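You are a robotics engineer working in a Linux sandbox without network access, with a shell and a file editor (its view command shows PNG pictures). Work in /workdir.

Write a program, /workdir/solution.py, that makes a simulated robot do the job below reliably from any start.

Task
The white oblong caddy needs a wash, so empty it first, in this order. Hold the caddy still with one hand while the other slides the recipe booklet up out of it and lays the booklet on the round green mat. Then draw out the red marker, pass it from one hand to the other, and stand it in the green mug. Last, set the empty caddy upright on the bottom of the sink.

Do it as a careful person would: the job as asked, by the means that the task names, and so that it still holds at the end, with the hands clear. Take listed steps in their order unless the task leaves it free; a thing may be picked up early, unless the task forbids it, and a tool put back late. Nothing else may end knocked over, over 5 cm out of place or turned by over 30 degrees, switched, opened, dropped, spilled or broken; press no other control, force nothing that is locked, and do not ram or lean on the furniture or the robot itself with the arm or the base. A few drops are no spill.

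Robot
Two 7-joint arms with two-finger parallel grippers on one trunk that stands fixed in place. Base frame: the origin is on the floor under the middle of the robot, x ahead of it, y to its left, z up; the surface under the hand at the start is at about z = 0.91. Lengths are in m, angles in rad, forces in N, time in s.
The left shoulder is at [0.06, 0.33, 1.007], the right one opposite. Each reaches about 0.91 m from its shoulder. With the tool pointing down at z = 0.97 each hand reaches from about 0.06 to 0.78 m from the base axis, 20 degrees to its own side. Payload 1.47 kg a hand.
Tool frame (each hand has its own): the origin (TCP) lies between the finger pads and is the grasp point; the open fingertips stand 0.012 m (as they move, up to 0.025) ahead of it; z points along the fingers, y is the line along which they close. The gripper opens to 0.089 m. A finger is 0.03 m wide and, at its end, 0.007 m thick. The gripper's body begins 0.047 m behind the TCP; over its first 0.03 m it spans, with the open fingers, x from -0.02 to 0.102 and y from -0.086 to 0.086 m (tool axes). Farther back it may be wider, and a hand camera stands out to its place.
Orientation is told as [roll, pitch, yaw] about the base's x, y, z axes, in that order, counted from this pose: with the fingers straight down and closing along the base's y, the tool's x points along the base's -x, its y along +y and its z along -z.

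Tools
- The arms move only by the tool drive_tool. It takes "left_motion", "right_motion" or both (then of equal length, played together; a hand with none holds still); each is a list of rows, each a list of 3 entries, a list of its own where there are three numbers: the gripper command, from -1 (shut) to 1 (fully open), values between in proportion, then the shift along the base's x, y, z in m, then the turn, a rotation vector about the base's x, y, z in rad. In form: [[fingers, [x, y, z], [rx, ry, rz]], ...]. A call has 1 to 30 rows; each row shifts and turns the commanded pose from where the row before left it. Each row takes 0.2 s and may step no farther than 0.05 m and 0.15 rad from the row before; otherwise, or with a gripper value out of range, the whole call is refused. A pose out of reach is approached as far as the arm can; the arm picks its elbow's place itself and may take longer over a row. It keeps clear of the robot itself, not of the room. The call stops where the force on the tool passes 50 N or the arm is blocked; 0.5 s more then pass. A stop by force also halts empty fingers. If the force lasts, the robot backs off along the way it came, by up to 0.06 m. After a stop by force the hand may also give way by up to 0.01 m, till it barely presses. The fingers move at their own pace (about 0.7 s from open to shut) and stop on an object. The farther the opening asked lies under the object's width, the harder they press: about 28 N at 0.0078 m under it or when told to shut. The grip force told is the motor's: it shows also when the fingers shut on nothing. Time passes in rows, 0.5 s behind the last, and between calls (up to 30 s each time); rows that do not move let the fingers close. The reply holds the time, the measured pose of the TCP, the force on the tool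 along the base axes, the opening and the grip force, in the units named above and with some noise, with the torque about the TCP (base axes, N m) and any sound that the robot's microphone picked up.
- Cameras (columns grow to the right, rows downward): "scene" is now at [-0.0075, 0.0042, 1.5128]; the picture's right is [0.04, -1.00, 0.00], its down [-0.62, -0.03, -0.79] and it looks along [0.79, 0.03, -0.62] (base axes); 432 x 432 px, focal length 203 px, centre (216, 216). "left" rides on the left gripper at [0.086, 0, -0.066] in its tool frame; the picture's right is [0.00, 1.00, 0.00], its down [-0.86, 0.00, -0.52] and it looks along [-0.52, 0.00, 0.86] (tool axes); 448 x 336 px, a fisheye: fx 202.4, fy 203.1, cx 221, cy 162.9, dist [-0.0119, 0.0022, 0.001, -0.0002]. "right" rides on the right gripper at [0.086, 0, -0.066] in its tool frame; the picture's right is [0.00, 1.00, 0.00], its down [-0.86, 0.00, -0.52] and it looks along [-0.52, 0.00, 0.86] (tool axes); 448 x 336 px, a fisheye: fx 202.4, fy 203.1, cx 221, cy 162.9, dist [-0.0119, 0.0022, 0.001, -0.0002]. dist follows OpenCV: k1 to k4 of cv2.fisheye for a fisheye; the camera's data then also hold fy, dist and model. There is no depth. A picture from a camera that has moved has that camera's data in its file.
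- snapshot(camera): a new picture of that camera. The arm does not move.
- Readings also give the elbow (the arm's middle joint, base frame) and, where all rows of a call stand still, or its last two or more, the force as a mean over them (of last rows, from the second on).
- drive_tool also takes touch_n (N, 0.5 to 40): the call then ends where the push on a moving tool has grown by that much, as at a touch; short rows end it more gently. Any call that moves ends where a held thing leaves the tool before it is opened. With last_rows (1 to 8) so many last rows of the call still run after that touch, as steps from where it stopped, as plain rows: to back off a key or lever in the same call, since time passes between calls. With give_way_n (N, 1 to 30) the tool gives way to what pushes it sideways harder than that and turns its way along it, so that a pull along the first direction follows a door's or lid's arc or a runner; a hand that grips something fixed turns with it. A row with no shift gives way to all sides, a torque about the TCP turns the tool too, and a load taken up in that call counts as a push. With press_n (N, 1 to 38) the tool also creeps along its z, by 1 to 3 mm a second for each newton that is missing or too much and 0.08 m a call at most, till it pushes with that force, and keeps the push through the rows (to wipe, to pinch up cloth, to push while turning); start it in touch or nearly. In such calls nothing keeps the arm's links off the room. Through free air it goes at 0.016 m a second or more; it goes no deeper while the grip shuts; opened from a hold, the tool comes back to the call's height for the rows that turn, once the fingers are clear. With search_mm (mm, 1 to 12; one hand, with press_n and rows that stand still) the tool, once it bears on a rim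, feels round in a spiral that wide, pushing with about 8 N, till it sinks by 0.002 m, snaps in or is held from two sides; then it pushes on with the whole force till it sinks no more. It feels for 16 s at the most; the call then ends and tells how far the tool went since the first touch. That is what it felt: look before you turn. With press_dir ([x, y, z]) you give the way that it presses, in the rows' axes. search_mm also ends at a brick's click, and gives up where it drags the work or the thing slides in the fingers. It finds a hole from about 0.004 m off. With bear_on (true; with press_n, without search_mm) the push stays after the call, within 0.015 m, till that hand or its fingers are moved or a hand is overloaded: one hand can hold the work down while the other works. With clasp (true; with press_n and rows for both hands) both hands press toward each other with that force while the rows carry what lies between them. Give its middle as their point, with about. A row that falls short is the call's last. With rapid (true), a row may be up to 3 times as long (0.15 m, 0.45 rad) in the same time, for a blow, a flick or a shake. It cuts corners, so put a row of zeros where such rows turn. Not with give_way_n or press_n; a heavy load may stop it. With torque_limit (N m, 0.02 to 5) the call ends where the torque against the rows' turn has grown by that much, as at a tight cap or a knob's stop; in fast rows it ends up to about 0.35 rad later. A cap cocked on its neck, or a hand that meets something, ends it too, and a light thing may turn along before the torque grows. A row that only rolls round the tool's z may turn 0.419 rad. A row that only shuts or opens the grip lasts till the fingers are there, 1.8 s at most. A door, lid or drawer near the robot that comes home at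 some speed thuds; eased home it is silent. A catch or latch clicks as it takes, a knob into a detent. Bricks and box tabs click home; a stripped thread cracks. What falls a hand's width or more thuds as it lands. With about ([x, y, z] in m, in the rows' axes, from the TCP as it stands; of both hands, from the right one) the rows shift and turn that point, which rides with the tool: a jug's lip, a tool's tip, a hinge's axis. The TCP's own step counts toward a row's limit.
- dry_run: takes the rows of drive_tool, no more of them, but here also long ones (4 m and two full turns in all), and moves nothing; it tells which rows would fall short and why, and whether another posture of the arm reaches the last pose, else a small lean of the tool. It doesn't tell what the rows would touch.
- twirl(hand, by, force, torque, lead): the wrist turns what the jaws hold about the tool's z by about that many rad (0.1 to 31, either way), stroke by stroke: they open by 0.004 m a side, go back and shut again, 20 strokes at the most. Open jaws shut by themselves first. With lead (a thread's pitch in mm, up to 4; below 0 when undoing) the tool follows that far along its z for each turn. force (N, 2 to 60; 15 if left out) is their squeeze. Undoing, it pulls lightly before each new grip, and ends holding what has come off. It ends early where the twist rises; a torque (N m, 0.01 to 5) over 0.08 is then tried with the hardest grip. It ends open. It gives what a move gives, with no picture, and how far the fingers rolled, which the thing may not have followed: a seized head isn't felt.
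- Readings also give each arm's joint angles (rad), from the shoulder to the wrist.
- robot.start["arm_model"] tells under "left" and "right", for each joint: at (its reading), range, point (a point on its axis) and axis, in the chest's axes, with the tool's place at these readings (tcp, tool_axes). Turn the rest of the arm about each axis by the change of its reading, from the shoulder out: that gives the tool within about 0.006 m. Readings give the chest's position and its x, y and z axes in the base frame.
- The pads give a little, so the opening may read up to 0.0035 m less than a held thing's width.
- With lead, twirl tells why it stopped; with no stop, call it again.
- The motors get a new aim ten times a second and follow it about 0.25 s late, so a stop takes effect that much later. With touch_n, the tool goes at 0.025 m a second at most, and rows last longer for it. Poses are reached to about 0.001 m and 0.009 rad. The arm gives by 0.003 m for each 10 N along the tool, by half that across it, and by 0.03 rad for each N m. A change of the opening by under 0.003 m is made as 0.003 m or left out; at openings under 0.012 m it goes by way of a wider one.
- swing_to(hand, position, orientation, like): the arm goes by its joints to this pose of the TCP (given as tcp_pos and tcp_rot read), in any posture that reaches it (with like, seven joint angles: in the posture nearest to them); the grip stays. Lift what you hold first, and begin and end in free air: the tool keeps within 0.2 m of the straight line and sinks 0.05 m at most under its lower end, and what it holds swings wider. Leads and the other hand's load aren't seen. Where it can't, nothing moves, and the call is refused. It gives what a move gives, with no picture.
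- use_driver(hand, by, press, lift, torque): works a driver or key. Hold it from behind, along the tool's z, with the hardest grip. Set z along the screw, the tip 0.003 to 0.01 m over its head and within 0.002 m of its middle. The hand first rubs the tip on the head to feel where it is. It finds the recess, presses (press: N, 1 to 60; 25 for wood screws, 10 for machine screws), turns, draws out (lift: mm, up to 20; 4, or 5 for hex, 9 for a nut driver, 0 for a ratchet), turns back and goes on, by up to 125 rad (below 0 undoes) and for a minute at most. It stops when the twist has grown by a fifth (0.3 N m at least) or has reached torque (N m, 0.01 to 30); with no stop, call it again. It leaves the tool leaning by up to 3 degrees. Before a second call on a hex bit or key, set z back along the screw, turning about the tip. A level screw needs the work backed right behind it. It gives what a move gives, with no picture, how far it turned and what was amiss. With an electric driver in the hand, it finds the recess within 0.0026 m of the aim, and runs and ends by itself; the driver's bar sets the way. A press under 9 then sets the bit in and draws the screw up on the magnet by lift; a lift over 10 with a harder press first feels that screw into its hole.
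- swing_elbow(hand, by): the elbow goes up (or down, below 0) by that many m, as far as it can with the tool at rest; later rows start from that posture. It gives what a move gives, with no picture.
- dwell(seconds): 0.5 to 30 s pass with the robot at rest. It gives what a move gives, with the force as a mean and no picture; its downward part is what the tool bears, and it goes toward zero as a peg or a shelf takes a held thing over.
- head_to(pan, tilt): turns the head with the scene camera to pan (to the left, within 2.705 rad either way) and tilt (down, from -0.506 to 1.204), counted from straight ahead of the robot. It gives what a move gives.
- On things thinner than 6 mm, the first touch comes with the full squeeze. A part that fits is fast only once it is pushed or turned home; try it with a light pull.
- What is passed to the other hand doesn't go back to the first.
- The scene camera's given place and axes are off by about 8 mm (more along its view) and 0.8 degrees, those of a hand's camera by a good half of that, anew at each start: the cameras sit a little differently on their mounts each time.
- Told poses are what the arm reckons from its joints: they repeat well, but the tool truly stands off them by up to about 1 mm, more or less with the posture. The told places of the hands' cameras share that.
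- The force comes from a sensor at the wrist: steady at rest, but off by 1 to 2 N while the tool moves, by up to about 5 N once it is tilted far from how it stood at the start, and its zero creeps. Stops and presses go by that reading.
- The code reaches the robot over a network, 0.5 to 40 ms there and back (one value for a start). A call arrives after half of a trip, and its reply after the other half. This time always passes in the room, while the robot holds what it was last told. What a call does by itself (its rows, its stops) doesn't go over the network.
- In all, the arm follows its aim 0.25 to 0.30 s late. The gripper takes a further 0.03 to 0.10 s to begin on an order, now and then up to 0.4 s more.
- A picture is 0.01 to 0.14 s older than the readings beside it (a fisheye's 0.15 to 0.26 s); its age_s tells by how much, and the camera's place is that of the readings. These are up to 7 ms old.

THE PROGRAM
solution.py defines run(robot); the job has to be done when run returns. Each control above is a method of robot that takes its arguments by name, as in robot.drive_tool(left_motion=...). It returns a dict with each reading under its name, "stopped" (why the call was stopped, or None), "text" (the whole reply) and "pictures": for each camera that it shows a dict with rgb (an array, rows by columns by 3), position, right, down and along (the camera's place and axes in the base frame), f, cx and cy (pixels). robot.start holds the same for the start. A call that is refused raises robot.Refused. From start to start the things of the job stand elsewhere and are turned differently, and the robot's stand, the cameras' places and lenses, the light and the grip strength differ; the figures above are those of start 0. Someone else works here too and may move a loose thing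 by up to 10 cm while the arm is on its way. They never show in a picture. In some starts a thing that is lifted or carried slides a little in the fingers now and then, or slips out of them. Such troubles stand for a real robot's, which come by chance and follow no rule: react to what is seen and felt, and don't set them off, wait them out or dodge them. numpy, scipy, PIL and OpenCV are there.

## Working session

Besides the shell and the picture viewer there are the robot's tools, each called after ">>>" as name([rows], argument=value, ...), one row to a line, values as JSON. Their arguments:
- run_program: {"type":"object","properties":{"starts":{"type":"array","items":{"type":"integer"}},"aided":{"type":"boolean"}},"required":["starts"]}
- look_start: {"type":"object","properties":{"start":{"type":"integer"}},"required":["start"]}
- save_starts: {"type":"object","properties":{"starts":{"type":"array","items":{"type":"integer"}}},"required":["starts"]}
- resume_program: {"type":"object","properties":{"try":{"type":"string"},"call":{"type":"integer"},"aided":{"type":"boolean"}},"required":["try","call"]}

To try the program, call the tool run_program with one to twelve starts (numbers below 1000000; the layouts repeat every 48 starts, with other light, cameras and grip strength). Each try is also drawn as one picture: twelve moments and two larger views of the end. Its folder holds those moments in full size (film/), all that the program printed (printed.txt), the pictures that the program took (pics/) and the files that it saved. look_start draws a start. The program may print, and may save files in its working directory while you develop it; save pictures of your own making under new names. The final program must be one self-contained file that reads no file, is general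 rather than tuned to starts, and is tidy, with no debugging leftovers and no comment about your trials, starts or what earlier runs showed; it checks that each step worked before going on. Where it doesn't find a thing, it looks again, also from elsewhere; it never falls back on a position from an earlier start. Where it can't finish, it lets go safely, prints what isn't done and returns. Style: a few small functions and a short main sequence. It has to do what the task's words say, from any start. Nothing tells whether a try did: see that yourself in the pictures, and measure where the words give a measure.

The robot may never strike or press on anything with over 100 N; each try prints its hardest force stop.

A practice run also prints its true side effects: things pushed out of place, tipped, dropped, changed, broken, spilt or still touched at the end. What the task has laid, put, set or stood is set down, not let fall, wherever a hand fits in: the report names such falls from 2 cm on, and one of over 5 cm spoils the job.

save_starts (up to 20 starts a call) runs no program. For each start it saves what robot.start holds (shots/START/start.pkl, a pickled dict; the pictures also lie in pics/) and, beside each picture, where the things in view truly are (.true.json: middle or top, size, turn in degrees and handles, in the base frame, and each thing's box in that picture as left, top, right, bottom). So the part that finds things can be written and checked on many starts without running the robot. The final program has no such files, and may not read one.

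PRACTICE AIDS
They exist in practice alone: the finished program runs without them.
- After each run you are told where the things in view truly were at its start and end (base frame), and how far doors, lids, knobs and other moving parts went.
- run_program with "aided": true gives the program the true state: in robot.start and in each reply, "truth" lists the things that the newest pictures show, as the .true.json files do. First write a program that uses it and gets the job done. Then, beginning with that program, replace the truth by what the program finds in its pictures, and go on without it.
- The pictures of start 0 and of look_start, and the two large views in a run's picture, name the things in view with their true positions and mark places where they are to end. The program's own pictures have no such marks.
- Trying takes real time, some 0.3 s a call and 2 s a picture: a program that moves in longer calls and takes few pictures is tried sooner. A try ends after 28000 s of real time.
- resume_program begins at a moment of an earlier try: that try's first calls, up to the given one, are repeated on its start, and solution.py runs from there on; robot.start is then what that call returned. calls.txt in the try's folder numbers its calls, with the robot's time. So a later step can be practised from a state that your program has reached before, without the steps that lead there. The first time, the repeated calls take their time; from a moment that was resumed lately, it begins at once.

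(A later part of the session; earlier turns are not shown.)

```bash
cd /workdir && cat src/d_arm.py src/e_plan.py
```

```text
# ---------------------------------------------------------------- the arms' model

OPEN = 0.089
SLIDE = 0.03                                  # room left for a thing to slide in the fingers
CAMERA_IN_HAND = aimed((-0.518, 0, 0.855), (-0.855, 0, -0.518), (0.0865, 0, -0.0665))
NO_LOAD = np.zeros((0, 4))
HAND_BODY = np.vstack([
    with_radius(grid((-0.006, 0.016), np.linspace(-0.04, 0.04, 5), [-0.061]), 0.016),
    with_radius(grid([0.003], (-0.022, 0.022), [-0.09]), 0.037),
    with_radius(grid([0], (-0.012, 0.012), (-0.125, -0.16)), 0.041),
    with_radius(grid([0], [0], (-0.21, -0.255)), 0.045),
    [[0.093, 0, -0.078, 0.024], [0.06, 0, -0.1, 0.013]]])


def tip_ahead(width):
    """How far the fingertips stand ahead of the TCP; they swing on links."""
    return np.sqrt(0.055 ** 2 - (width / 2 - 0.009) ** 2) - 0.030


def hand_balls(width):
    """Balls (x, y, z, radius) that fill the hand, in the tool frame."""
    half, tip = width / 2, tip_ahead(width)
    pad = grid((-0.011, 0, 0.011), [half + 0.0045], tip - np.array([0.004, 0.017, 0.031]))
    link = np.linspace([0, half + 0.013, tip - 0.045], [0, 0.053 + 0.56 * half, -0.04 - half / 2], 3)
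    finger = np.vstack([with_radius(pad, 0.005), with_radius(link, 0.012)])
    return np.vstack([finger, finger * [1, -1, 1, 1], HAND_BODY])


def load_of(name, held):
    return with_radius(placed(held, BALLS[name][:, :3]), BALLS[name][:, 3])


def dread(gap, scale):
    """A cost that grows as a gap closes, and is infinite once it has."""
    return np.where(gap > 0, (scale / (np.maximum(gap, 0) + scale / 3)) ** 2, np.inf)


class Arm:
    """Kinematics and outline of one arm; q is a stack of joint angles."""
    RADII = np.array([0.07, 0.07, 0.085, 0.065, 0.06, 0.06, 0.06, 0.06, 0.048, 0.048, 0.05])

    def __init__(self, side, start):
        model, chest = start["arm_model"][side], shift(start["chest position"])
        chest[:3, :3] = np.transpose(start["chest axes"])
        self.side, self.zero, self.limits = side, np.array(model["at"]), np.array(model["range"])
        self.points = placed(chest, model["point"])
        axes = np.array(model["axis"]) @ chest[:3, :3].T
        self.axes = axes / np.linalg.norm(axes, axis=1, keepdims=True)
        self.tool = chest @ aimed(model["tool_axes"][2], model["tool_axes"][1], model["tcp"])
        self.twists = np.zeros((7, 4, 4))
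        self.twists[:, :3, :3] = np.cross(np.eye(3), self.axes[:, None])
        self.twists[:, :3, 3] = np.cross(self.points, self.axes)
        self.sign, self.opening = 1 if side == "left" else -1, OPEN
        self.engaged = False                  # whether the hand is in among things
        self.holds, self.held, self.load = None, None, NO_LOAD
        self.read(start)

    def read(self, reply):
        self.q = np.array(reply[self.side + "_joint angles"])
        self.width = reply[self.side + "_width"]
        self.pose = shift(reply[self.side + "_tcp_pos"])
        self.pose[:3, :3] = Rotation.from_euler("xyz", reply[self.side + "_tcp_rot"]).as_matrix() * [-1, 1, -1]

    def clamped(self, name, pose):
        """A thing's pose in the tool frame, once the fingers have squared and centred it."""
        if name == "marker":
            pose = min(pose, pose @ OTHER_END, key=lambda end: np.linalg.norm(end[:3, 3] - self.pose[:3, 3]))
            pose = aimed(pose[:3, 2], self.pose[:3, 1], pose[:3, 3])
        grip = inv(pose) @ self.pose
        return inv(aimed(grip[:3, 2] * [1, 0, 1], Y * np.sign(grip[1, 1]), grip[:3, 3] * [1, 0, 1]))

    def hold(self, name, pose):
        self.holds, self.held = name, self.clamped(name, pose)
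        slid = shift(-SLIDE * self.pose[2, :3] * [1, 0, 1]) @ self.held
        self.load = np.vstack([load_of(name, self.held), load_of(name, slid)])

    def chain(self, q):
        """Points on the joints' axes, the axes, and the tool's pose."""
        angle = (q - self.zero)[..., None, None]
        links = np.eye(4) + np.sin(angle) * self.twists + (1 - np.cos(angle)) * (self.twists @ self.twists)
        for j in range(1, 7):
            links[:, j] = links[:, j - 1] @ links[:, j]
        points = (links[..., :3, :3] @ self.points[..., None])[..., 0] + links[..., :3, 3]
        return points, (links[..., :3, :3] @ self.axes[..., None])[..., 0], links[:, 6] @ self.tool

    def toward(self, q, goal, rounds=2, damping=1e-5):
        """Least joint motion toward the goal poses, as the robot makes it, and what is left to go."""
        for _ in range(rounds):
            points, axes, tool = self.chain(q)
            jacobian = np.concatenate([np.cross(axes, tool[:, None, :3, 3] - points), axes], 2)
            error = step_between(tool, goal)
            normal = jacobian.swapaxes(1, 2) @ jacobian + damping * np.eye(6)
            change = (jacobian @ np.linalg.solve(normal, error[..., None]))[..., 0]
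            q = q + change / np.maximum(1, abs(change).max(1, keepdims=True) / 0.5)
        return q, np.linalg.norm(error, axis=1)

    def outline(self, q, width, load=NO_LOAD):
        """Centres and radii of the balls that fill the arm, the hand and what it holds."""
        points, axes, tool = self.chain(q)
        shoulder, elbow, wrist = points[:, 1], points[:, 3], points[:, 4]
        forearm = axes[:, 4] * np.sum((elbow - wrist) * axes[:, 4], 1, keepdims=True)
        links = [shoulder + t * (elbow - shoulder) for t in (0.4, 0.7, 1)]
        links += [wrist + t * forearm for t in (0.9, 0.72, 0.54, 0.36, 0.2)]
        links += [wrist + t * axes[:, 5] for t in (-0.04, 0.04, 0)]
        hand = np.vstack([hand_balls(width), load])
        return (np.concatenate([np.stack(links, 1), placed(tool, hand[:, :3])], 1),
                np.concatenate([self.RADII, hand[:, 3]]))

    def spheres(self, q=None, width=None, load=NO_LOAD):
        centres, radii = self.outline((self.q if q is None else q)[None], width or self.width, load)
        return with_radius(centres[0], radii)

    def strain(self, q, width, load, obstacles, margin):
        """Cost of postures: nearness to obstacles, to itself, to joint ends and to full stretch."""
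        centres, radii = self.outline(q, width, load)
        flat, links = centres.reshape(-1, 3), len(self.RADII)
        padded = radii + 0.008 * (np.arange(len(radii)) < links)
        cost = sum(dread((o(flat).reshape(len(q), -1) - padded).min(1) - margin, 0.012) for o in obstacles)
        own = np.linalg.norm(centres[:, links:, None] - centres[:, None, :6], axis=-1)
        cost += dread((own - radii[links:, None] - radii[:6]).min((1, 2)), 0.012)
        cost += dread(np.minimum(q - self.limits[:, 0], self.limits[:, 1] - q) - 0.1, 0.15).sum(1)
        return cost + dread(q[:, 3] - 0.6, 0.15) + 60 * np.maximum(1.22 - centres[:, 2, 2], 0) ** 2


# ---------------------------------------------------------------- planning

# One straight piece of a move, for each way of doing it: end poses, opening, load and obstacles.
Leg = namedtuple("Leg", "poses width load obstacles")
SEEDS = grid([0], [0], [0], [1.6], (-1.3, 0, 1.3), [1.3], (-2, 0, 2))


def follow(arm, q, poses, leg, margin, grace=0):
    """Rehearse paths (steps x ways of poses) from postures q; give their costs and end postures.

    The first steps of grace may be spent on getting out of a tight spot.
    """
    q, cost = q.copy(), np.zeros(len(q))
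    for k, goal in enumerate(poses):
        live = np.flatnonzero(np.isfinite(cost))
        if not len(live):
            break
        moved, miss = arm.toward(q[live], goal[live], 3)
        strain = arm.strain(moved, leg.width, leg.load, leg.obstacles, margin)
        strain = np.minimum(strain, 10 + 5 * k) if k < grace else strain
        strain[(miss > 0.004) | (abs(moved - q[live]).max(1) > 0.6)] = np.inf
        q[live], cost[live] = moved, np.maximum(cost[live], strain)
    return cost, q


def rehearse(arm, q, legs, ways):
    """Cost of running through the legs from postures q, and the postures after each leg."""
    total, postures, here = np.zeros(len(q)), [], legs[0].poses[ways]
    for leg in legs:
        live = np.flatnonzero(np.isfinite(total))
        q = q.copy()
        if len(live):
            step = step_between(here[live], leg.poses[ways[live]])
            count = int(np.linalg.norm(step[:, :3], axis=1).max() / 0.02) + 1
            poses = [stepped(here[live], step * (k + 1) / count) for k in range(count)]
            cost, q[live] = follow(arm, q[live], poses, leg, 0.001)
            total[live] += cost
        here = leg.poses[ways]
        postures.append(q)
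    return total, np.stack(postures, 1)


def rank(arm, legs, bias=0):
    """The ways that can be done, best first: their indices, costs and postures."""
    goals = legs[0].poses
    near = np.linalg.norm(placed(goals, [[0, 0, -0.247]])[:, 0] - arm.points[1], axis=1) < 0.72
    ways = np.repeat(np.flatnonzero(near), len(SEEDS) + 1)
    if not len(ways):
        return ways, np.zeros(0), np.zeros((0, len(legs), 7))
    q = np.tile(np.vstack([arm.q, SEEDS]), (near.sum(), 1))
    heading = goals[ways, :3, 3] - 0.2 * goals[ways, :3, 2] - arm.points[1]
    q[:, 0] = np.arctan2(heading[:, 1], heading[:, 0]) * arm.axes[0, 2]
    q[::len(SEEDS) + 1] = arm.q
    q, miss = arm.toward(q, goals[ways], 16, 1e-3)
    q = (q + np.pi) % (2 * np.pi) - np.pi
    keep = np.flatnonzero(miss < 0.01)
    keep = keep[np.unique(np.column_stack([ways, np.round(q[:, 4:] / 1.2)])[keep], axis=0, return_index=True)[1]]
    cost, postures = rehearse(arm, q[keep], legs, ways[keep])
    cost += np.broadcast_to(bias, len(goals))[ways[keep]]
    order = np.argsort(cost)[:np.isfinite(cost).sum()]
    return ways[keep][order], cost[order], postures[order]


def routes(arm, goals, rng):
    """Joint paths (steps x routes) from the present posture to the goals, arching up at random."""
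    ends = [np.broadcast_to(arm.q, goals.shape), goals]
    wild = rng.uniform(0, 1, (len(goals), 1)) ** 2
    bends = []
    for q in ends:
        rise = np.zeros((len(q), 6))
        rise[:, :3] = wild * rng.normal([-0.1, 0, 0.2], 0.12, (len(q), 3))
        lifted = arm.toward(q, stepped(arm.chain(q)[2], rise), 2, 1e-2)[0]
        bends.append(lifted + wild * rng.normal(0, 0.25, q.shape))
    t = np.linspace(0, 1, 37)[1:, None, None]
    return (1 - t) ** 3 * ends[0] + 3 * t * (1 - t) * ((1 - t) * bends[0] + t * bends[1]) + t ** 3 * ends[1]


def plan(arm, legs, rng, bias, outlook, risk):
    """Choose a way and a free path to its first pose.

    outlook(way, postures) prices what is to follow a way, and risk(poses) prices paths.
    """
    ways, cost, postures = rank(arm, legs, bias)
    extra = np.broadcast_to(bias, len(legs[0].poses)).astype(float)
    if outlook:
        firsts = np.sort(np.unique(ways, return_index=True)[1])[:30]
        later = np.full(len(extra), np.inf)
        later[ways[firsts]] = [outlook(ways[k], postures[k]) for k in firsts]
        cost, extra = cost + later[ways], extra + later
    cost = cost + 0.3 * np.linalg.norm(postures[:, 0] - arm.q, axis=1)
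    order = np.argsort(cost)[:np.isfinite(cost).sum()]
    best, result = np.inf, None
    DBG.note("ways", len(ways), len(order), cost.min(initial=np.inf).round(1))
    tight = np.isinf(arm.strain(arm.q[None], *legs[0][1:], 0.008)[0])
    for attempt in range(4 if len(order) else 0):
        picks = np.resize(order[:12 * (attempt + 1)], 144)
        joints = routes(arm, postures[picks, 0], rng)
        poses = np.array([arm.chain(q)[2] for q in joints])
        poses[-1] = legs[0].poses[ways[picks]]
        total, q = follow(arm, np.tile(arm.q, (len(picks), 1)), poses, legs[0], 0.006, 6 * tight)
        total += 0.3 * np.linalg.norm(np.diff(joints, axis=0), axis=2).sum(0) + extra[ways[picks]] + risk(poses)
        live = np.flatnonzero(np.isfinite(total))
        total[live] += rehearse(arm, q[live], legs, ways[picks[live]])[0]
        k = np.argmin(total)
        if total[k] < best:
            best, result = total[k], (ways[picks[k]], poses[:, k], total[k])
        if best < cost[order[0]] + 3:
            break
    return result
```

```bash
cd /workdir && cat src/f_ways.py src/g_see.py
```

```text
# ---------------------------------------------------------------- ways to grip and to set down

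def both_rolls(grips):
    return np.array([grip @ turn(Z, roll) for grip in grips for roll in (0, 180)])


def slanted(lean, x, z):
    """A grip at (x, 0, z) that closes along y and comes from above, leaning toward +x."""
    return shift(x, 0, z) @ turn(Y, 180 + lean)


def on_marker(about, depth, lean, tip):
    """A grip whose axis crosses the marker at a depth under the cap's end, this far ahead of the TCP."""
    return turn(Z, about) @ up(depth) @ turn(Y, lean) @ back(tip)


HOLDS = both_rolls(slanted(end * lean, end * 0.062, z)
                   for end, lean, z in product((1, -1), range(10, 75, 8), (0.06, 0.08)))
DRAGS = both_rolls(shift(end * 0.073, 0, 0.075) @ turn(Z, skew) @ turn(Y, 180 + end * lean)
                   for end, lean, skew in product((1, -1), range(10, 75, 16), range(-24, 25, 12)))
CARRIES = both_rolls(slanted(lean, lean / 2000, 0.064 + abs(lean) / 4000) for lean in range(-45, 46, 15))
BOOKLET_GRIPS = both_rolls(
    [slanted(lean, x, 0.074 + abs(lean) / 3000) for lean, x in product(range(-30, 31, 15), (-0.03, 0, 0.03))]
    + [slanted(side * lean, side * (0.036 - lean / 9000), 0.072) for side, lean in product((1, -1), range(45, 91, 15))])
CAP_GRIPS = both_rolls(on_marker(about, 0.01 - lean / 15000, lean, 0.014)
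                       for about, lean in product(range(0, 360, 30), (15, 35, 55)))
CROSS_GRIPS = both_rolls(end @ on_marker(about, 0.013, 90, 0.0195) for end, about in product((HERE, OTHER_END), (0, 180)))


def lay_ways(mat, held, reach):
    """Tool poses that stand the held booklet on its far edge, at reach, so that it will lie centred on the mat."""
    return np.array([mat @ turn(Z, heading) @ shift(reach - held[2, 3], 0, MAT_HEIGHT) @ turn(Y, 90 + pitch)
                     @ turn(Z, roll) @ shift(-held[0, 3], 0, -reach)
                     for heading, pitch, roll in product(range(0, 360, 15), (40, 46), (90, -90))])


def let_down(standing, reach, radius, opening, share=1.0):
    """The tool's pose when the booklet's near edge has ridden the lower finger that share of the way down.

    The far edge stands at reach ahead of the standing tool, which swings round it at the radius.
    """
    along, across = standing[:3, 2], standing[:3, 1] * np.sign(standing[2, 1])
    foot, level = standing[:3, 3] + reach * along, along * [1, 1, 0] / np.hypot(*along[:2])
    lowest = TOP + MAT_HEIGHT + 0.004 + 0.008 * across[2] - tip_ahead(opening) * along[2]
    first = np.arcsin(-along[2]) - opening / 2 / radius
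    angle = first + share * (np.arcsin((lowest - foot[2]) / radius) - first)
    pose = standing.copy()
    pose[:3, 3] = foot + radius * (np.sin(angle) * Z - np.cos(angle) * level) + across * opening / 2
    return pose


def mug_ways(mug, held, tilt=0):
    """Tool poses that stand the held marker on the mug's floor, tilted about its tail toward the hand."""
    toward = -np.sign(held[0, 2])
    return np.array([mug @ turn(Z, heading) @ shift(0.004 * toward, 0, MUG_FLOOR + 0.001)
                     @ turn(Y, 180 + (lean + tilt) * toward) @ back(MARKER_LENGTH) @ inv(held)
                     for heading, lean in product(range(0, 360, 15), (-5, 0, 5))])


def sink_spots(sink):
    """Places for the caddy on the sink's floor that leave the drain free."""
    spots = [shift(x, y, SINK_FLOOR - TOP) @ turn(Z, yaw)
             for x, y, yaw in product((-0.075, -0.045, -0.01), (-0.115, -0.08, 0.08, 0.115), range(0, 360, 15))]
    return np.array([sink @ s for s in spots if block(s, CADDY)(np.array([[0.023, 0, s[2, 3]]]))[0] > 0.05])


def counter_spots(sink, caddy):
    """Places for the caddy that lie wholly on the wood beside the sink."""
    spots = np.array([shift(x, y, TOP) @ turn(Z, yaw) @ shift(-caddy[:3, 3]) @ caddy
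                      for x, y, yaw in product(np.arange(0.4, 0.6, 0.04), np.arange(-0.15, 0.1, 0.05),
                                               range(-60, 61, 30))])
    return spots[counter_margin(sink, placed(spots, BALLS["caddy"][:, :3])).min(1) > 0.035]


# ---------------------------------------------------------------- matching shapes to pictures

WOOD = np.array([172.0, 140.0, 100.0])        # the counter's colour in white light
WEIGHTS = {"red": 2.5, "shade": 0.6}          # how much an edge of that colour tells, if not 1


def ramp(value, zero, one):
    return np.clip((value - zero) / (one - zero), 0, 1)


def colour_maps(rgb):
    """How much each pixel of a white-balanced picture has of each colour."""
    r, g, b = np.log(cv2.GaussianBlur(np.float32(rgb), (0, 0), 0.6) + 8).transpose(2, 0, 1)
    green, bright = ramp(g - r, -0.05, 0.4), ramp(g, 4.3, 4.6) * ramp(g - b, 0.6, 0.9)
    return {"bare": ramp(r - g, 0.2, 0.04), "black": ramp(np.exp(np.maximum(r, g)), 110, 45),
            "pale": ramp(0.5 * (r - b) + 1.3 * np.maximum(r - g, 0), 0.55, 0.1) * ramp(g - r, 0.4, 0.1),
            "red": ramp(r - g, 0.3, 0.9) * ramp(g - b, 0.55, 0.35), "shade": -(r + g + b) / 3,
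            "lime": green * bright, "green": green * (1 - bright * ramp(g - b, 0.9, 1.2))}


def prism(colour, pose, outline, height):
    """A convex part as short pieces of its edges: both ends, and the normals of the two faces there."""
    low = np.column_stack([outline, np.zeros(len(outline))])
    after, top = np.roll(low, -1, 0), height * Z
    sides, pieces = np.cross(after - low, top), []
    for a, b, side, next_side in zip(low, after, sides, np.roll(sides, -1, 0)):
        edges = [(b + top, a + top, Z), (a, b, -Z), (b, b + top, next_side)]
        for start, end, other in edges if height else edges[:1]:
            marks = np.linspace(start, end, int(np.linalg.norm(end - start) / 0.016) + 2)
            pieces += [[*ends, side, other] for ends in zip(marks, marks[1:])]
    return moved(pose, [(colour, np.array(pieces))])


def moved(pose, shape):
    return [(colour, pieces @ pose[:3, :3].T + np.outer([1, 1, 0, 0], pose[:3, 3])) for colour, pieces in shape]


def cuboid(colour, pose, size):
    return prism(colour, pose, np.array([[1, 1], [-1, 1], [-1, -1], [1, -1]]) * size[:2] / 2, size[2])


def cylinder(colour, pose, radius, height, sides=24):
    angles = np.arange(sides) * 2 * np.pi / sides
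    return prism(colour, pose, radius * np.column_stack([np.cos(angles), np.sin(angles)]), height)


SHAPES = {
    "sink": cuboid("bare", shift(0.0325, 0, 0), np.array([0.515, 0.536, 0.003])),
    "mat": cylinder("lime", HERE, MAT_RADIUS, MAT_HEIGHT, 40),
    "mug": cylinder("green", HERE, MUG_RADIUS, MUG_HEIGHT) + cylinder("pale", up(MUG_HEIGHT), MUG_RADIUS - 0.002, 0),
    "caddy": sum((cuboid("shade", shift(x, y, CADDY[2]), np.array([length, 0.0245, 0]))
                  for x, y, length in ((0, SLOT, 0.159), (-0.044, -SLOT, 0.071), (0.037, -SLOT, 0.085))),
                 cuboid("pale", HERE, CADDY)),
    "booklet": cuboid("pale", up(-BOOKLET[2] / 2), BOOKLET),
    "marker": [(colour, np.where(pieces[..., 2:] > CAP_LENGTH, [0.83, 0.83, 1], 1) * pieces)
               for colour, pieces in cylinder("red", HERE, CAP_RADIUS, MARKER_LENGTH, 8)],
}


class View:
    """One picture, ready for shapes to be matched against it."""

    def __init__(self, picture, mount=HERE):
        self.picture, self.slopes = picture, {}
        self.pose = aimed(picture["along"], picture["down"], picture["position"]) @ mount
        self.size = picture["rgb"].shape[1::-1]

    def pixels(self, local):
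        """Where points given in the camera's frame appear."""
        p, across = self.picture, np.hypot(local[..., 0], local[..., 1]) + 1e-9
        angle = np.arctan2(across, local[..., 2])
        if "dist" in p:
            radius = angle * np.polyval([*p["dist"][::-1], 1], angle ** 2)
        else:
            radius = np.tan(np.minimum(angle, 1.5))
        return local[..., :2] * (radius / across)[..., None] * [p["f"], p.get("fy", p["f"])] + [p["cx"], p["cy"]]

    @staticmethod
    def sample(image, pixels):
        """An image's values at the pixels, and zero outside it."""
        spots = np.resize(np.float32(pixels), (len(pixels) // 1000 + 1, 1000, 2))
        return cv2.remap(image, spots, None, cv2.INTER_LINEAR).reshape(len(spots) * 1000, -1)[:len(pixels)]

    def tint(self):
        """The camera's colour cast, told by the wood that fills most of the counter."""
        counter = grid(np.arange(0.4, 0.8, 0.01), np.arange(-0.45, 0.1, 0.01), [TOP])
        seen = self.sample(self.picture["rgb"], self.pixels(placed(inv(self.pose), counter)))
        return np.median(seen[seen[:, 0] > 1.1 * seen[:, 1]], 0) / WOOD

    def prepare(self, tint, robot):
        """Sort the colours, and note how far one sees before the robot's balls or the lens's rim."""
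        p = self.picture
        self.maps = colour_maps(p["rgb"] / tint)
        x, y = np.meshgrid(*[(np.arange(1.5, n, 4) - c) / p["f"] for n, c in zip(self.size, (p["cx"], p["cy"]))])
        radius = np.hypot(x, y) + 1e-9
        angle = radius if "dist" in p else np.arctan(radius)
        rays = np.dstack([np.sin(angle) * x / radius, np.sin(angle) * y / radius, np.cos(angle)])
        centres, radii = placed(inv(self.pose), robot[:, :3]), robot[:, 3]
        far = np.linalg.norm(centres, axis=1)
        hit = (rays @ centres.T > np.sqrt(np.maximum(far ** 2 - (radii + 0.002) ** 2, 0))) & (far > radii + 0.015)
        depth = np.where(hit, far, 9).min(2) * (angle < 1.06)
        self.depth = cv2.resize(np.float32(depth), self.size, interpolation=cv2.INTER_NEAREST)
        return self

    def colour_at(self, colour, points):
        """Which points are in sight, and how much of the colour there is near those."""
        local = placed(inv(self.pose), points)
        pixels = self.pixels(local)
        seen = self.sample(self.depth, pixels)[:, 0] > np.linalg.norm(local, axis=1)
        near = cv2.blur(cv2.dilate(self.maps[colour], np.ones((5, 5))), (5, 5))
        return seen, seen * self.sample(near, pixels)[:, 0]

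    def slope(self, colour, blur):
        """Gradients (down, right) of a colour and of shade, scaled so that a full step peaks at 1."""
        if (colour, blur) not in self.slopes:
            layers = [d * (self.depth > 0) for name in (colour, "shade") for d in np.gradient(self.maps[name])]
            scale = 2.5 * float(np.hypot(blur, 1.2))
            self.slopes[colour, blur] = scale * cv2.GaussianBlur(np.float32(np.dstack(layers)), (0, 0), blur)
        return self.slopes[colour, blur]

    def match(self, shape, poses, blur):
        """For each pose, how much of the shape's outline (pixels) is in sight, and how much is borne out."""
        local, seen, borne = inv(self.pose) @ poses, np.zeros(len(poses)), np.zeros(len(poses))
        eyes = -(local[:, None, :3, 3] @ local[:, :3, :3])[:, 0]
        blur = np.clip(blur * self.picture["f"] / np.median(np.linalg.norm(eyes, axis=1)), 1.2, 14)
        blur = 1.2 ** round(np.log(blur) / np.log(1.2))
        for colour, pieces in shape:
            faces = [eyes @ pieces[:, k].T > np.sum(pieces[:, 0] * pieces[:, k], 1) for k in (2, 3)]
            pose, piece = np.nonzero(faces[0] != faces[1])
            ends = placed(local[pose], pieces[piece, :2])
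            a, b = self.pixels(ends).swapaxes(0, 1)
            free = self.sample(self.depth, (a + b) / 2)[:, 0] > np.linalg.norm(ends[:, 0], axis=1)
            free &= ends[..., 2].min(1) > 0.035
            inward = (b - a) * [-1, 1] * (free * np.where(faces[0][pose, piece], 1, -1))[:, None]
            length = np.linalg.norm(inward, axis=1)
            step, shade = np.einsum("nmk,nk->mn", self.sample(self.slope(colour, blur), (a + b) / 2).reshape(-1, 2, 2), inward)
            if colour == "pale":
                step = np.maximum(step, 0) + np.minimum(0.4 * abs(shade), 0.3 * length)
            seen += np.bincount(pose, length, len(poses))
            borne += np.bincount(pose, WEIGHTS.get(colour, 1) * step, len(poses))
        return seen, borne


Fit = namedtuple("Fit", "pose score support")
PROBES = np.array([[0, 0, 0], [0.05, 0, 0], [0, 0, 0.08]])


def apart(poses, pose):
    return np.linalg.norm(placed(poses, PROBES) - placed(pose, PROBES), axis=-1).mean(-1)


def fit(views, shape, poses, freedom, rng, before=None, blur=0.014):
    """The pose, near one of those given, at which the shape matches the views best.

    freedom tells how freely it may shift and turn along its own axes. What the views leave open
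    stays as it was before, or else as low as it can.
    """
    def rate(poses, blur):
        seen, borne = np.sum([view.match(shape, poses, blur) for view in views], 0)
        change = 0.01 if before is None else np.minimum(apart(poses, before), 0.01)
        return borne - 0.12 * seen - 3000 * change - 150 * (poses[:, 2, 3] - TOP), borne / (seen + 20)
    order = np.argsort(-rate(poses, blur)[0])[:400]
    cells = np.round(placed(poses[order], PROBES[1:]).reshape(-1, 6) / 0.05)
    poses = poses[order[np.sort(np.unique(cells, axis=0, return_index=True)[1])]]
    for count, share in ((12, 1), (6, 0.55), (3, 0.28), (2, 0.14)):
        poses = poses[:count]
        for spread in (0.6, 0.35, 0.2):
            steps = rng.normal(0, spread * share * blur, (len(poses), 40, 6)) * freedom
            steps[:, 0] = 0
            tries = np.repeat(poses, 40, 0) @ stepped(HERE, steps.reshape(-1, 6))
            scores = rate(tries, share * blur)[0].reshape(-1, 40)
            poses = tries[(scores.argmax(1) + 40 * np.arange(len(poses)))[np.argsort(-scores.max(1))]]
    return Fit(poses[0], *np.ravel(rate(poses[:1], 0.004)))


def mount_error(view, shape, pose, freedom, blur, rng):
    """How a camera sits off its told place, from where it shows a shape whose pose is known."""
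    tries = pose @ stepped(HERE, grid(*[np.linspace(-0.012, 0.012, 7)] * 3, [0], [0], [0]))
    seen = fit([view], shape, tries, freedom, rng, blur=blur).pose
    DBG.note("mount", np.round(step_between(pose, seen) * 1000, 1))
    return inv(view.pose) @ pose @ inv(seen) @ view.pose


def finger_shape(width):
    half, tip = width / 2, tip_ahead(width) - 0.003
    side = np.array([[half, tip - 0.034], [half + 0.009, tip - 0.034], [half + 0.006, tip], [half, tip]])
    finger = prism("black", aimed(X, Z, (-0.015, 0, 0)), side, 0.03)
    return moved(shift(0.001, 0, 0), finger + moved(turn(Z, 180), finger))
```

```bash
cd /workdir && cat src/h_find.py src/h_job.py
```

```text
# ---------------------------------------------------------------- finding the things

CAMERAS = ("scene", "left", "right")
SLIDES, SWIVELS = np.array([1, 1, 0, 0, 0, 0]), np.array([1, 1, 0, 0, 0, 14])
PIVOTS, ROLLS = np.array([1, 0, 1, 0, 12, 0]), np.array([0.7, 0.7, 0.7, 10, 10, 0])
LEANS, LIES = np.array([0.35, 0.35, 0.35, 5, 5, 2]), np.array([1, 0.3, 1, 3, 10, 3])
LEAST_SUPPORT = {"sink": 0.2, "mat": 0.28, "mug": 0.28, "caddy": 0.22, "booklet": 0.42, "marker": 0.45}
NEAR = 0.14


def look(job):
    """A new view from each camera."""
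    robot, views = np.vstack([arm.spheres() for arm in job.arms]), []
    for camera in CAMERAS:
        view = View(DBG.pic(job, camera, job.robot.snapshot(camera=camera))["pictures"][camera], job.mounts[camera])
        if camera not in job.tints:
            job.tints[camera] = view.tint()
        views.append(view.prepare(job.tints[camera], robot))
    return views


def showing(views, colour, points, count, least=0.5):
    """Those of the points that show the colour best, in the least number of views or more."""
    seen, shown = np.sum([view.colour_at(colour, points) for view in views], 0)
    order = np.argsort(-(shown + 0.3 * (len(views) - seen)))
    return points[order[shown[order] > least][:count]]


def spread(points, turns):
    return (np.array([shift(point) for point in points]).reshape(-1, 1, 4, 4) @ np.array(turns)).reshape(-1, 4, 4)


def guesses(job, views, name, near):
    """Stacks of poses that the thing may be close to, each with how freely those may vary."""
    if name == "sink":
        return [(spread(grid(np.arange(0.3, 0.9, 0.03), np.arange(-0.1, 0.7, 0.03), [TOP]), [HERE]), SLIDES)]
    floor = job.floor()[near(job.floor())]
    counter, yaws = floor[floor[:, 2] == TOP], [turn(Z, yaw) for yaw in range(0, 360, 24)]
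    if name in ("mat", "mug"):
        return [(spread(counter, [HERE]), SLIDES)]
    if name == "caddy":
        bowl = floor[(floor[:, 2] < TOP) & (not job.stowed)][::2]
        return [(spread(showing(views, "pale", part + 0.05 * Z, 200) - 0.05 * Z, yaws), SWIVELS) for part in (counter, bowl)]
    if name == "marker":
        pocket = [shift(0.037, -SLOT, 0) @ turn(Z, yaw) @ shift(-0.037, SLOT, 0) @ MARKER_IN_CADDY @ back(out)
                  for yaw, out in product((0, 180), (0, 0.04, 0.08))]
        space = (floor[:, None] + np.arange(0.007, 0.15, 0.012)[:, None] * Z).reshape(-1, 3)
        lies = [yaw @ turn(Y, tilt) @ back(depth) for yaw, tilt, depth in product(yaws, (90, 120, 150), (0.015, 0.067))]
        return [(job.at["caddy"] @ pocket, ROLLS), (spread(showing(views, "red", space, 40), lies), ROLLS)]
    slot = [booklet_in_slot(x, lean) for x, lean in product((-0.02, 0, 0.02), (-11, 11))]
    flat = spread(showing(views, "pale", floor + 0.006 * Z, 200), [yaw @ turn(X, 90) for yaw in yaws[:8]])
    return [(job.at["caddy"] @ slot, LEANS), (flat, LIES)]


def sticking_out(shape, pose, caddy):
    """The shape without the pieces that would lie inside the caddy."""
    inside = obstacle("caddy", caddy)
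    return [(colour, pieces[inside(placed(pose, pieces[:, 0])) > 0]) for colour, pieces in shape]


def shape_of(job, name, pose):
    if name == "caddy":
        contents = [sticking_out(moved(at, SHAPES[thing]), HERE, HERE) for thing, at in job.stowed.items()]
        return sum(contents, SHAPES[name])
    return sticking_out(SHAPES[name], pose, job.at["caddy"]) if name == "booklet" else SHAPES[name]


def search(job, views, name, within):
    """The thing's pose as the views show it, within a distance of its last place; or None."""
    def near(points):
        return np.linalg.norm(points[:, :2] - job.at.get(name, HERE)[:2, 3], axis=1) < (within if name in job.at else np.inf)
    before = job.at.get(name)
    stacks = [(poses[near(poses[:, :3, 3])], freedom) for poses, freedom in guesses(job, views, name, near)]
    if name in job.at:
        ends = (HERE, OTHER_END) if name == "marker" and name not in job.stowed else (HERE,)
        stacks += [(before[None] @ end, stacks[0][1]) for end in ends]
    fits = [fit(views, shape_of(job, name, poses[0]), poses, freedom, job.rng, before) for poses, freedom in stacks if len(poses)]
    DBG.found(job, name, within, fits, max(fits, key=lambda found: found.score, default=None))
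    for found in sorted(fits, key=lambda found: -found.score):
        expected = before is not None and apart(found.pose, before) < 0.015
        if found.support > LEAST_SUPPORT[name] * (0.6 if expected else 1):
            return found.pose
    return None


def locate(job, name, views=None):
    """Find the thing anew, looking again from elsewhere where need be."""
    places = [job.at[name][:3, 3] if name in job.at else (0.6, 0, TOP), (0.6, -0.25, TOP), (0.6, 0.2, TOP)]
    for place, within in zip([None, *places], (NEAR, 2 * NEAR, np.inf, np.inf)):
        if place is not None:
            look_from_elsewhere(job, place)
        pose = search(job, views if views and place is None else look(job), name, within)
        if pose is not None:
            return job.note(name, pose)
    raise Trouble(f"the {name} is not to be seen")


def look_from_elsewhere(job, target):
    heading = np.arctan2(target[1], target[0]) + job.rng.uniform(-0.15, 0.15)
    job.robot.head_to(pan=float(heading), tilt=0.75)
    for arm in job.arms:
        if not arm.engaged:
            eyes = [*target[:2], TOP] + job.rng.uniform((-0.3, 0, 0.25), (0.05, 0.3, 0.42), (12, 3)) * [1, arm.sign, 1]
            with suppress(OutOfReach):
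                watch(job, arm, eyes, target, -30 * np.linalg.norm(eyes - (arm.pose @ CAMERA_IN_HAND)[:3, 3], axis=1))


def watch(job, arm, eyes, target, bias=0):
    """Bring the hand's camera to one of these places, aimed at the target."""
    poses = np.array([aimed(target - eye, Y, eye) @ turn(Z, roll) @ inv(CAMERA_IN_HAND)
                      for eye, roll in product(eyes, range(0, 360, 45))])
    legs = [Leg(poses, arm.width if arm.holds else OPEN, arm.load, job.obstacles(arm))]
    job.travel(arm, legs, np.repeat(np.broadcast_to(bias, len(eyes)), 8))


def park(job, arm):
    watch(job, arm, grid((0.22, 0.28), (0.24 * arm.sign, 0.31 * arm.sign), [1.36]), np.array([0.58, 0.1 * arm.sign - 0.03, TOP]))


def notice_changes(job, views, but=None):
    """Find anew those things on the counter that are plainly no longer where they were."""
    for name in ("mat", "mug", "caddy"):
        if name in job.at and name != but:
            seen, borne = np.sum([view.match(shape_of(job, name, None), job.at[name][None], 0.005) for view in views], 0)
            DBG.note("check", name, round(seen[0]), round(borne[0] / (seen[0] + 1), 2))
            if borne < LEAST_SUPPORT[name] * (seen - 50) and (pose := search(job, views, name, NEAR)) is not None:
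                job.note(name, pose)


def measure_in_hand(job, arm, views):
    """See how the held thing sits between the fingers by now."""
    before = arm.pose @ arm.held
    found = fit(views, SHAPES[arm.holds], before[None], PIVOTS, job.rng, before, 0.01)
    DBG.found(job, arm.holds, 0, [found], found)
    if found.support > LEAST_SUPPORT[arm.holds]:
        arm.hold(arm.holds, found.pose)


def survey(job):
    """Move the hands out of the way, calibrate the cameras and find everything."""
    job.robot.head_to(pan=0.0, tilt=0.75)
    for arm in job.arms:
        park(job, arm)
    for arm, view in zip(job.arms, look(job)[1:]):
        view.depth[:] = 9
        job.mounts[arm.side] = mount_error(view, finger_shape(arm.width), arm.pose, np.array([1, 1, 1, 0, 0, 0]), 0.003, job.rng)
    views = look(job)
    for name in ("sink", "caddy", "mat", "mug"):
        locate(job, name, views)
    middle = shift(0.6, 0, TOP)
    scene = sum((moved(inv(middle) @ job.at[name], shape_of(job, name, None)) for name in ("sink", "caddy", "mat", "mug")), [])
    job.mounts["scene"] = mount_error(views[0], scene, middle, np.array([1, 1, 1, 2, 2, 2]), 0.01, job.rng)
    job.unexplored = []


# ---------------------------------------------------------------- moving

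def rows_along(start, poses, pace):
    """Steps along the poses, in lots of at most 30 that each ease in and out."""
    path = np.concatenate([[start], poses])
    steps = step_between(path[:-1], path[1:])
    effort = np.maximum(np.linalg.norm(steps[:, :3], axis=1) / 0.045, np.linalg.norm(steps[:, 3:], axis=1) / 0.135)
    marks = np.cumsum(np.r_[0, effort / pace + 1e-9])
    lots = int(marks[-1] / 19) + 1
    t = np.linspace(0, 1, int(1.5 * marks[-1] / lots) + 3)
    for lot in range(lots):
        where = np.interp((lot + t * t * (3 - 2 * t)) * marks[-1] / lots, marks, np.arange(len(path)))
        k = np.minimum(where.astype(int), len(steps) - 1)
        points = stepped(path[k], steps[k] * (where - k)[:, None])
        yield step_between(points[:-1], points[1:])


class Job:
    """The robot, and what is known of the room."""

    def __init__(self, robot):
        self.robot, self.rng = robot, np.random.default_rng(0)
        self.arms = self.left, self.right = Arm("left", robot.start), Arm("right", robot.start)
        self.mounts, self.tints = dict.fromkeys(CAMERAS, HERE), {}
        self.unexplored = [block(shift(0.75, 0, 0.56), (1, 2, 1.12))]
        self.at = {}                          # poses of the things that no hand carries
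        self.stowed = {"booklet": booklet_in_slot(-0.012, 11), "marker": MARKER_IN_CADDY}
        self.passed = False                   # whether the marker has changed hands

    def note(self, name, pose):
        """Record where a thing is; what is in the caddy goes along with it."""
        self.at[name] = pose
        if name == "caddy":
            self.at.update({thing: pose @ place for thing, place in self.stowed.items()})
        elif name in BALLS:
            self.stowed.pop(name, None)
            place = inv(self.at["caddy"]) @ pose
            if abs(place[2, 2]) > 0.3 and obstacle("caddy", HERE)(load_of(name, place)[:, :3]).min() == 0:
                self.stowed[name] = place

    def floor(self):
        """Points all over the wood beside the sink and the sink's floor."""
        counter = grid(np.arange(-0.31, 0.3, 0.015), np.arange(-0.82, -0.26, 0.015), [0])
        bowl = grid(np.arange(-0.15, 0.151, 0.015), np.arange(-0.195, 0.2, 0.015), [SINK_FLOOR - TOP])
        return placed(self.at["sink"], np.vstack([counter, bowl]))

    def obstacles(self, arm, *but):
        """All that is in the arm's way, but for the things named; with no arm given, all but the arms."""
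        things = [obstacle(name, pose) for name, pose in self.at.items() if name not in ("sink", *but)]
        others = [balls(other.spheres(load=other.load)) for other in self.arms if arm not in (None, other)]
        return (room(self.at["sink"]) if "sink" in self.at else []) + self.unexplored + things + others

    def take(self, arm, name):
        arm.hold(name, self.at.pop(name))
        self.stowed.pop(name, None)

    def leave(self, arm):
        """Record that the hand no longer carries its thing."""
        self.note(arm.holds, arm.pose @ arm.held)
        arm.holds, arm.load = None, NO_LOAD

    def send(self, arm, steps, **stops):
        """Drive the rows; tell whether they ended at the touch that was asked for."""
        rows = [[2 * arm.opening / OPEN - 1, step[:3].tolist(), step[3:].tolist()] for step in steps]
        reply = self.robot.drive_tool(**{arm.side + "_motion": rows}, **stops)
        stopped = reply["stopped"] or ""
        for each in self.arms:
            each.read(reply)
        DBG.sent(self, arm, reply, len(rows), stops)
        for each in self.arms:
            if each.holds and each.width < WIDTHS[each.holds] - 0.0045:
                name = each.holds
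                self.leave(each)
                each.engaged = True
                raise Trouble(f"the {name} slipped out of the {each.side} hand")
        if stopped and "as much as was asked" not in stopped:
            raise Trouble(stopped)
        return bool(stopped)

    def drive(self, arm, *poses, pace=1.0, **stops):
        """Lead the tool through the poses; tell whether it ended early at a touch."""
        return any(self.send(arm, steps, **stops) for steps in rows_along(arm.pose, poses, pace))

    def fingers(self, arm, opening):
        if abs(opening - arm.opening) > 0.001:
            arm.opening = opening
            self.send(arm, np.zeros((1, 6)))

    def risk(self, arm, poses):
        """Cost of carrying along paths: best low, well over the counter and, for the caddy, upright."""
        if not arm.holds:
            return 0
        load = placed(poses, arm.load[:, :3])
        outside = np.maximum(self.at["sink"][0, 3] - 0.24 - load[..., 0].mean(-1), 0)
        tilt = (1 - (poses @ arm.held)[..., 2, 2]) * (arm.holds == "caddy")
        return (25 * np.maximum(load[..., 2].min(-1) - TOP - 0.025, 0) + 100 * outside + 100 * tilt).mean(0)

    def travel(self, arm, legs, bias=0, outlook=None):
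        """Go to the first pose of the best way through the legs; give that way's index."""
        found = plan(arm, legs, self.rng, bias, outlook, lambda poses: self.risk(arm, poses))
        if not found:
            raise OutOfReach(f"the {arm.side} arm finds no free way")
        way, path, cost = found
        DBG.note('plan', arm.side, way, round(cost, 1))
        arm.opening, arm.engaged = 0 if arm.holds else legs[0].width, False
        self.drive(arm, *path)
        return way
```

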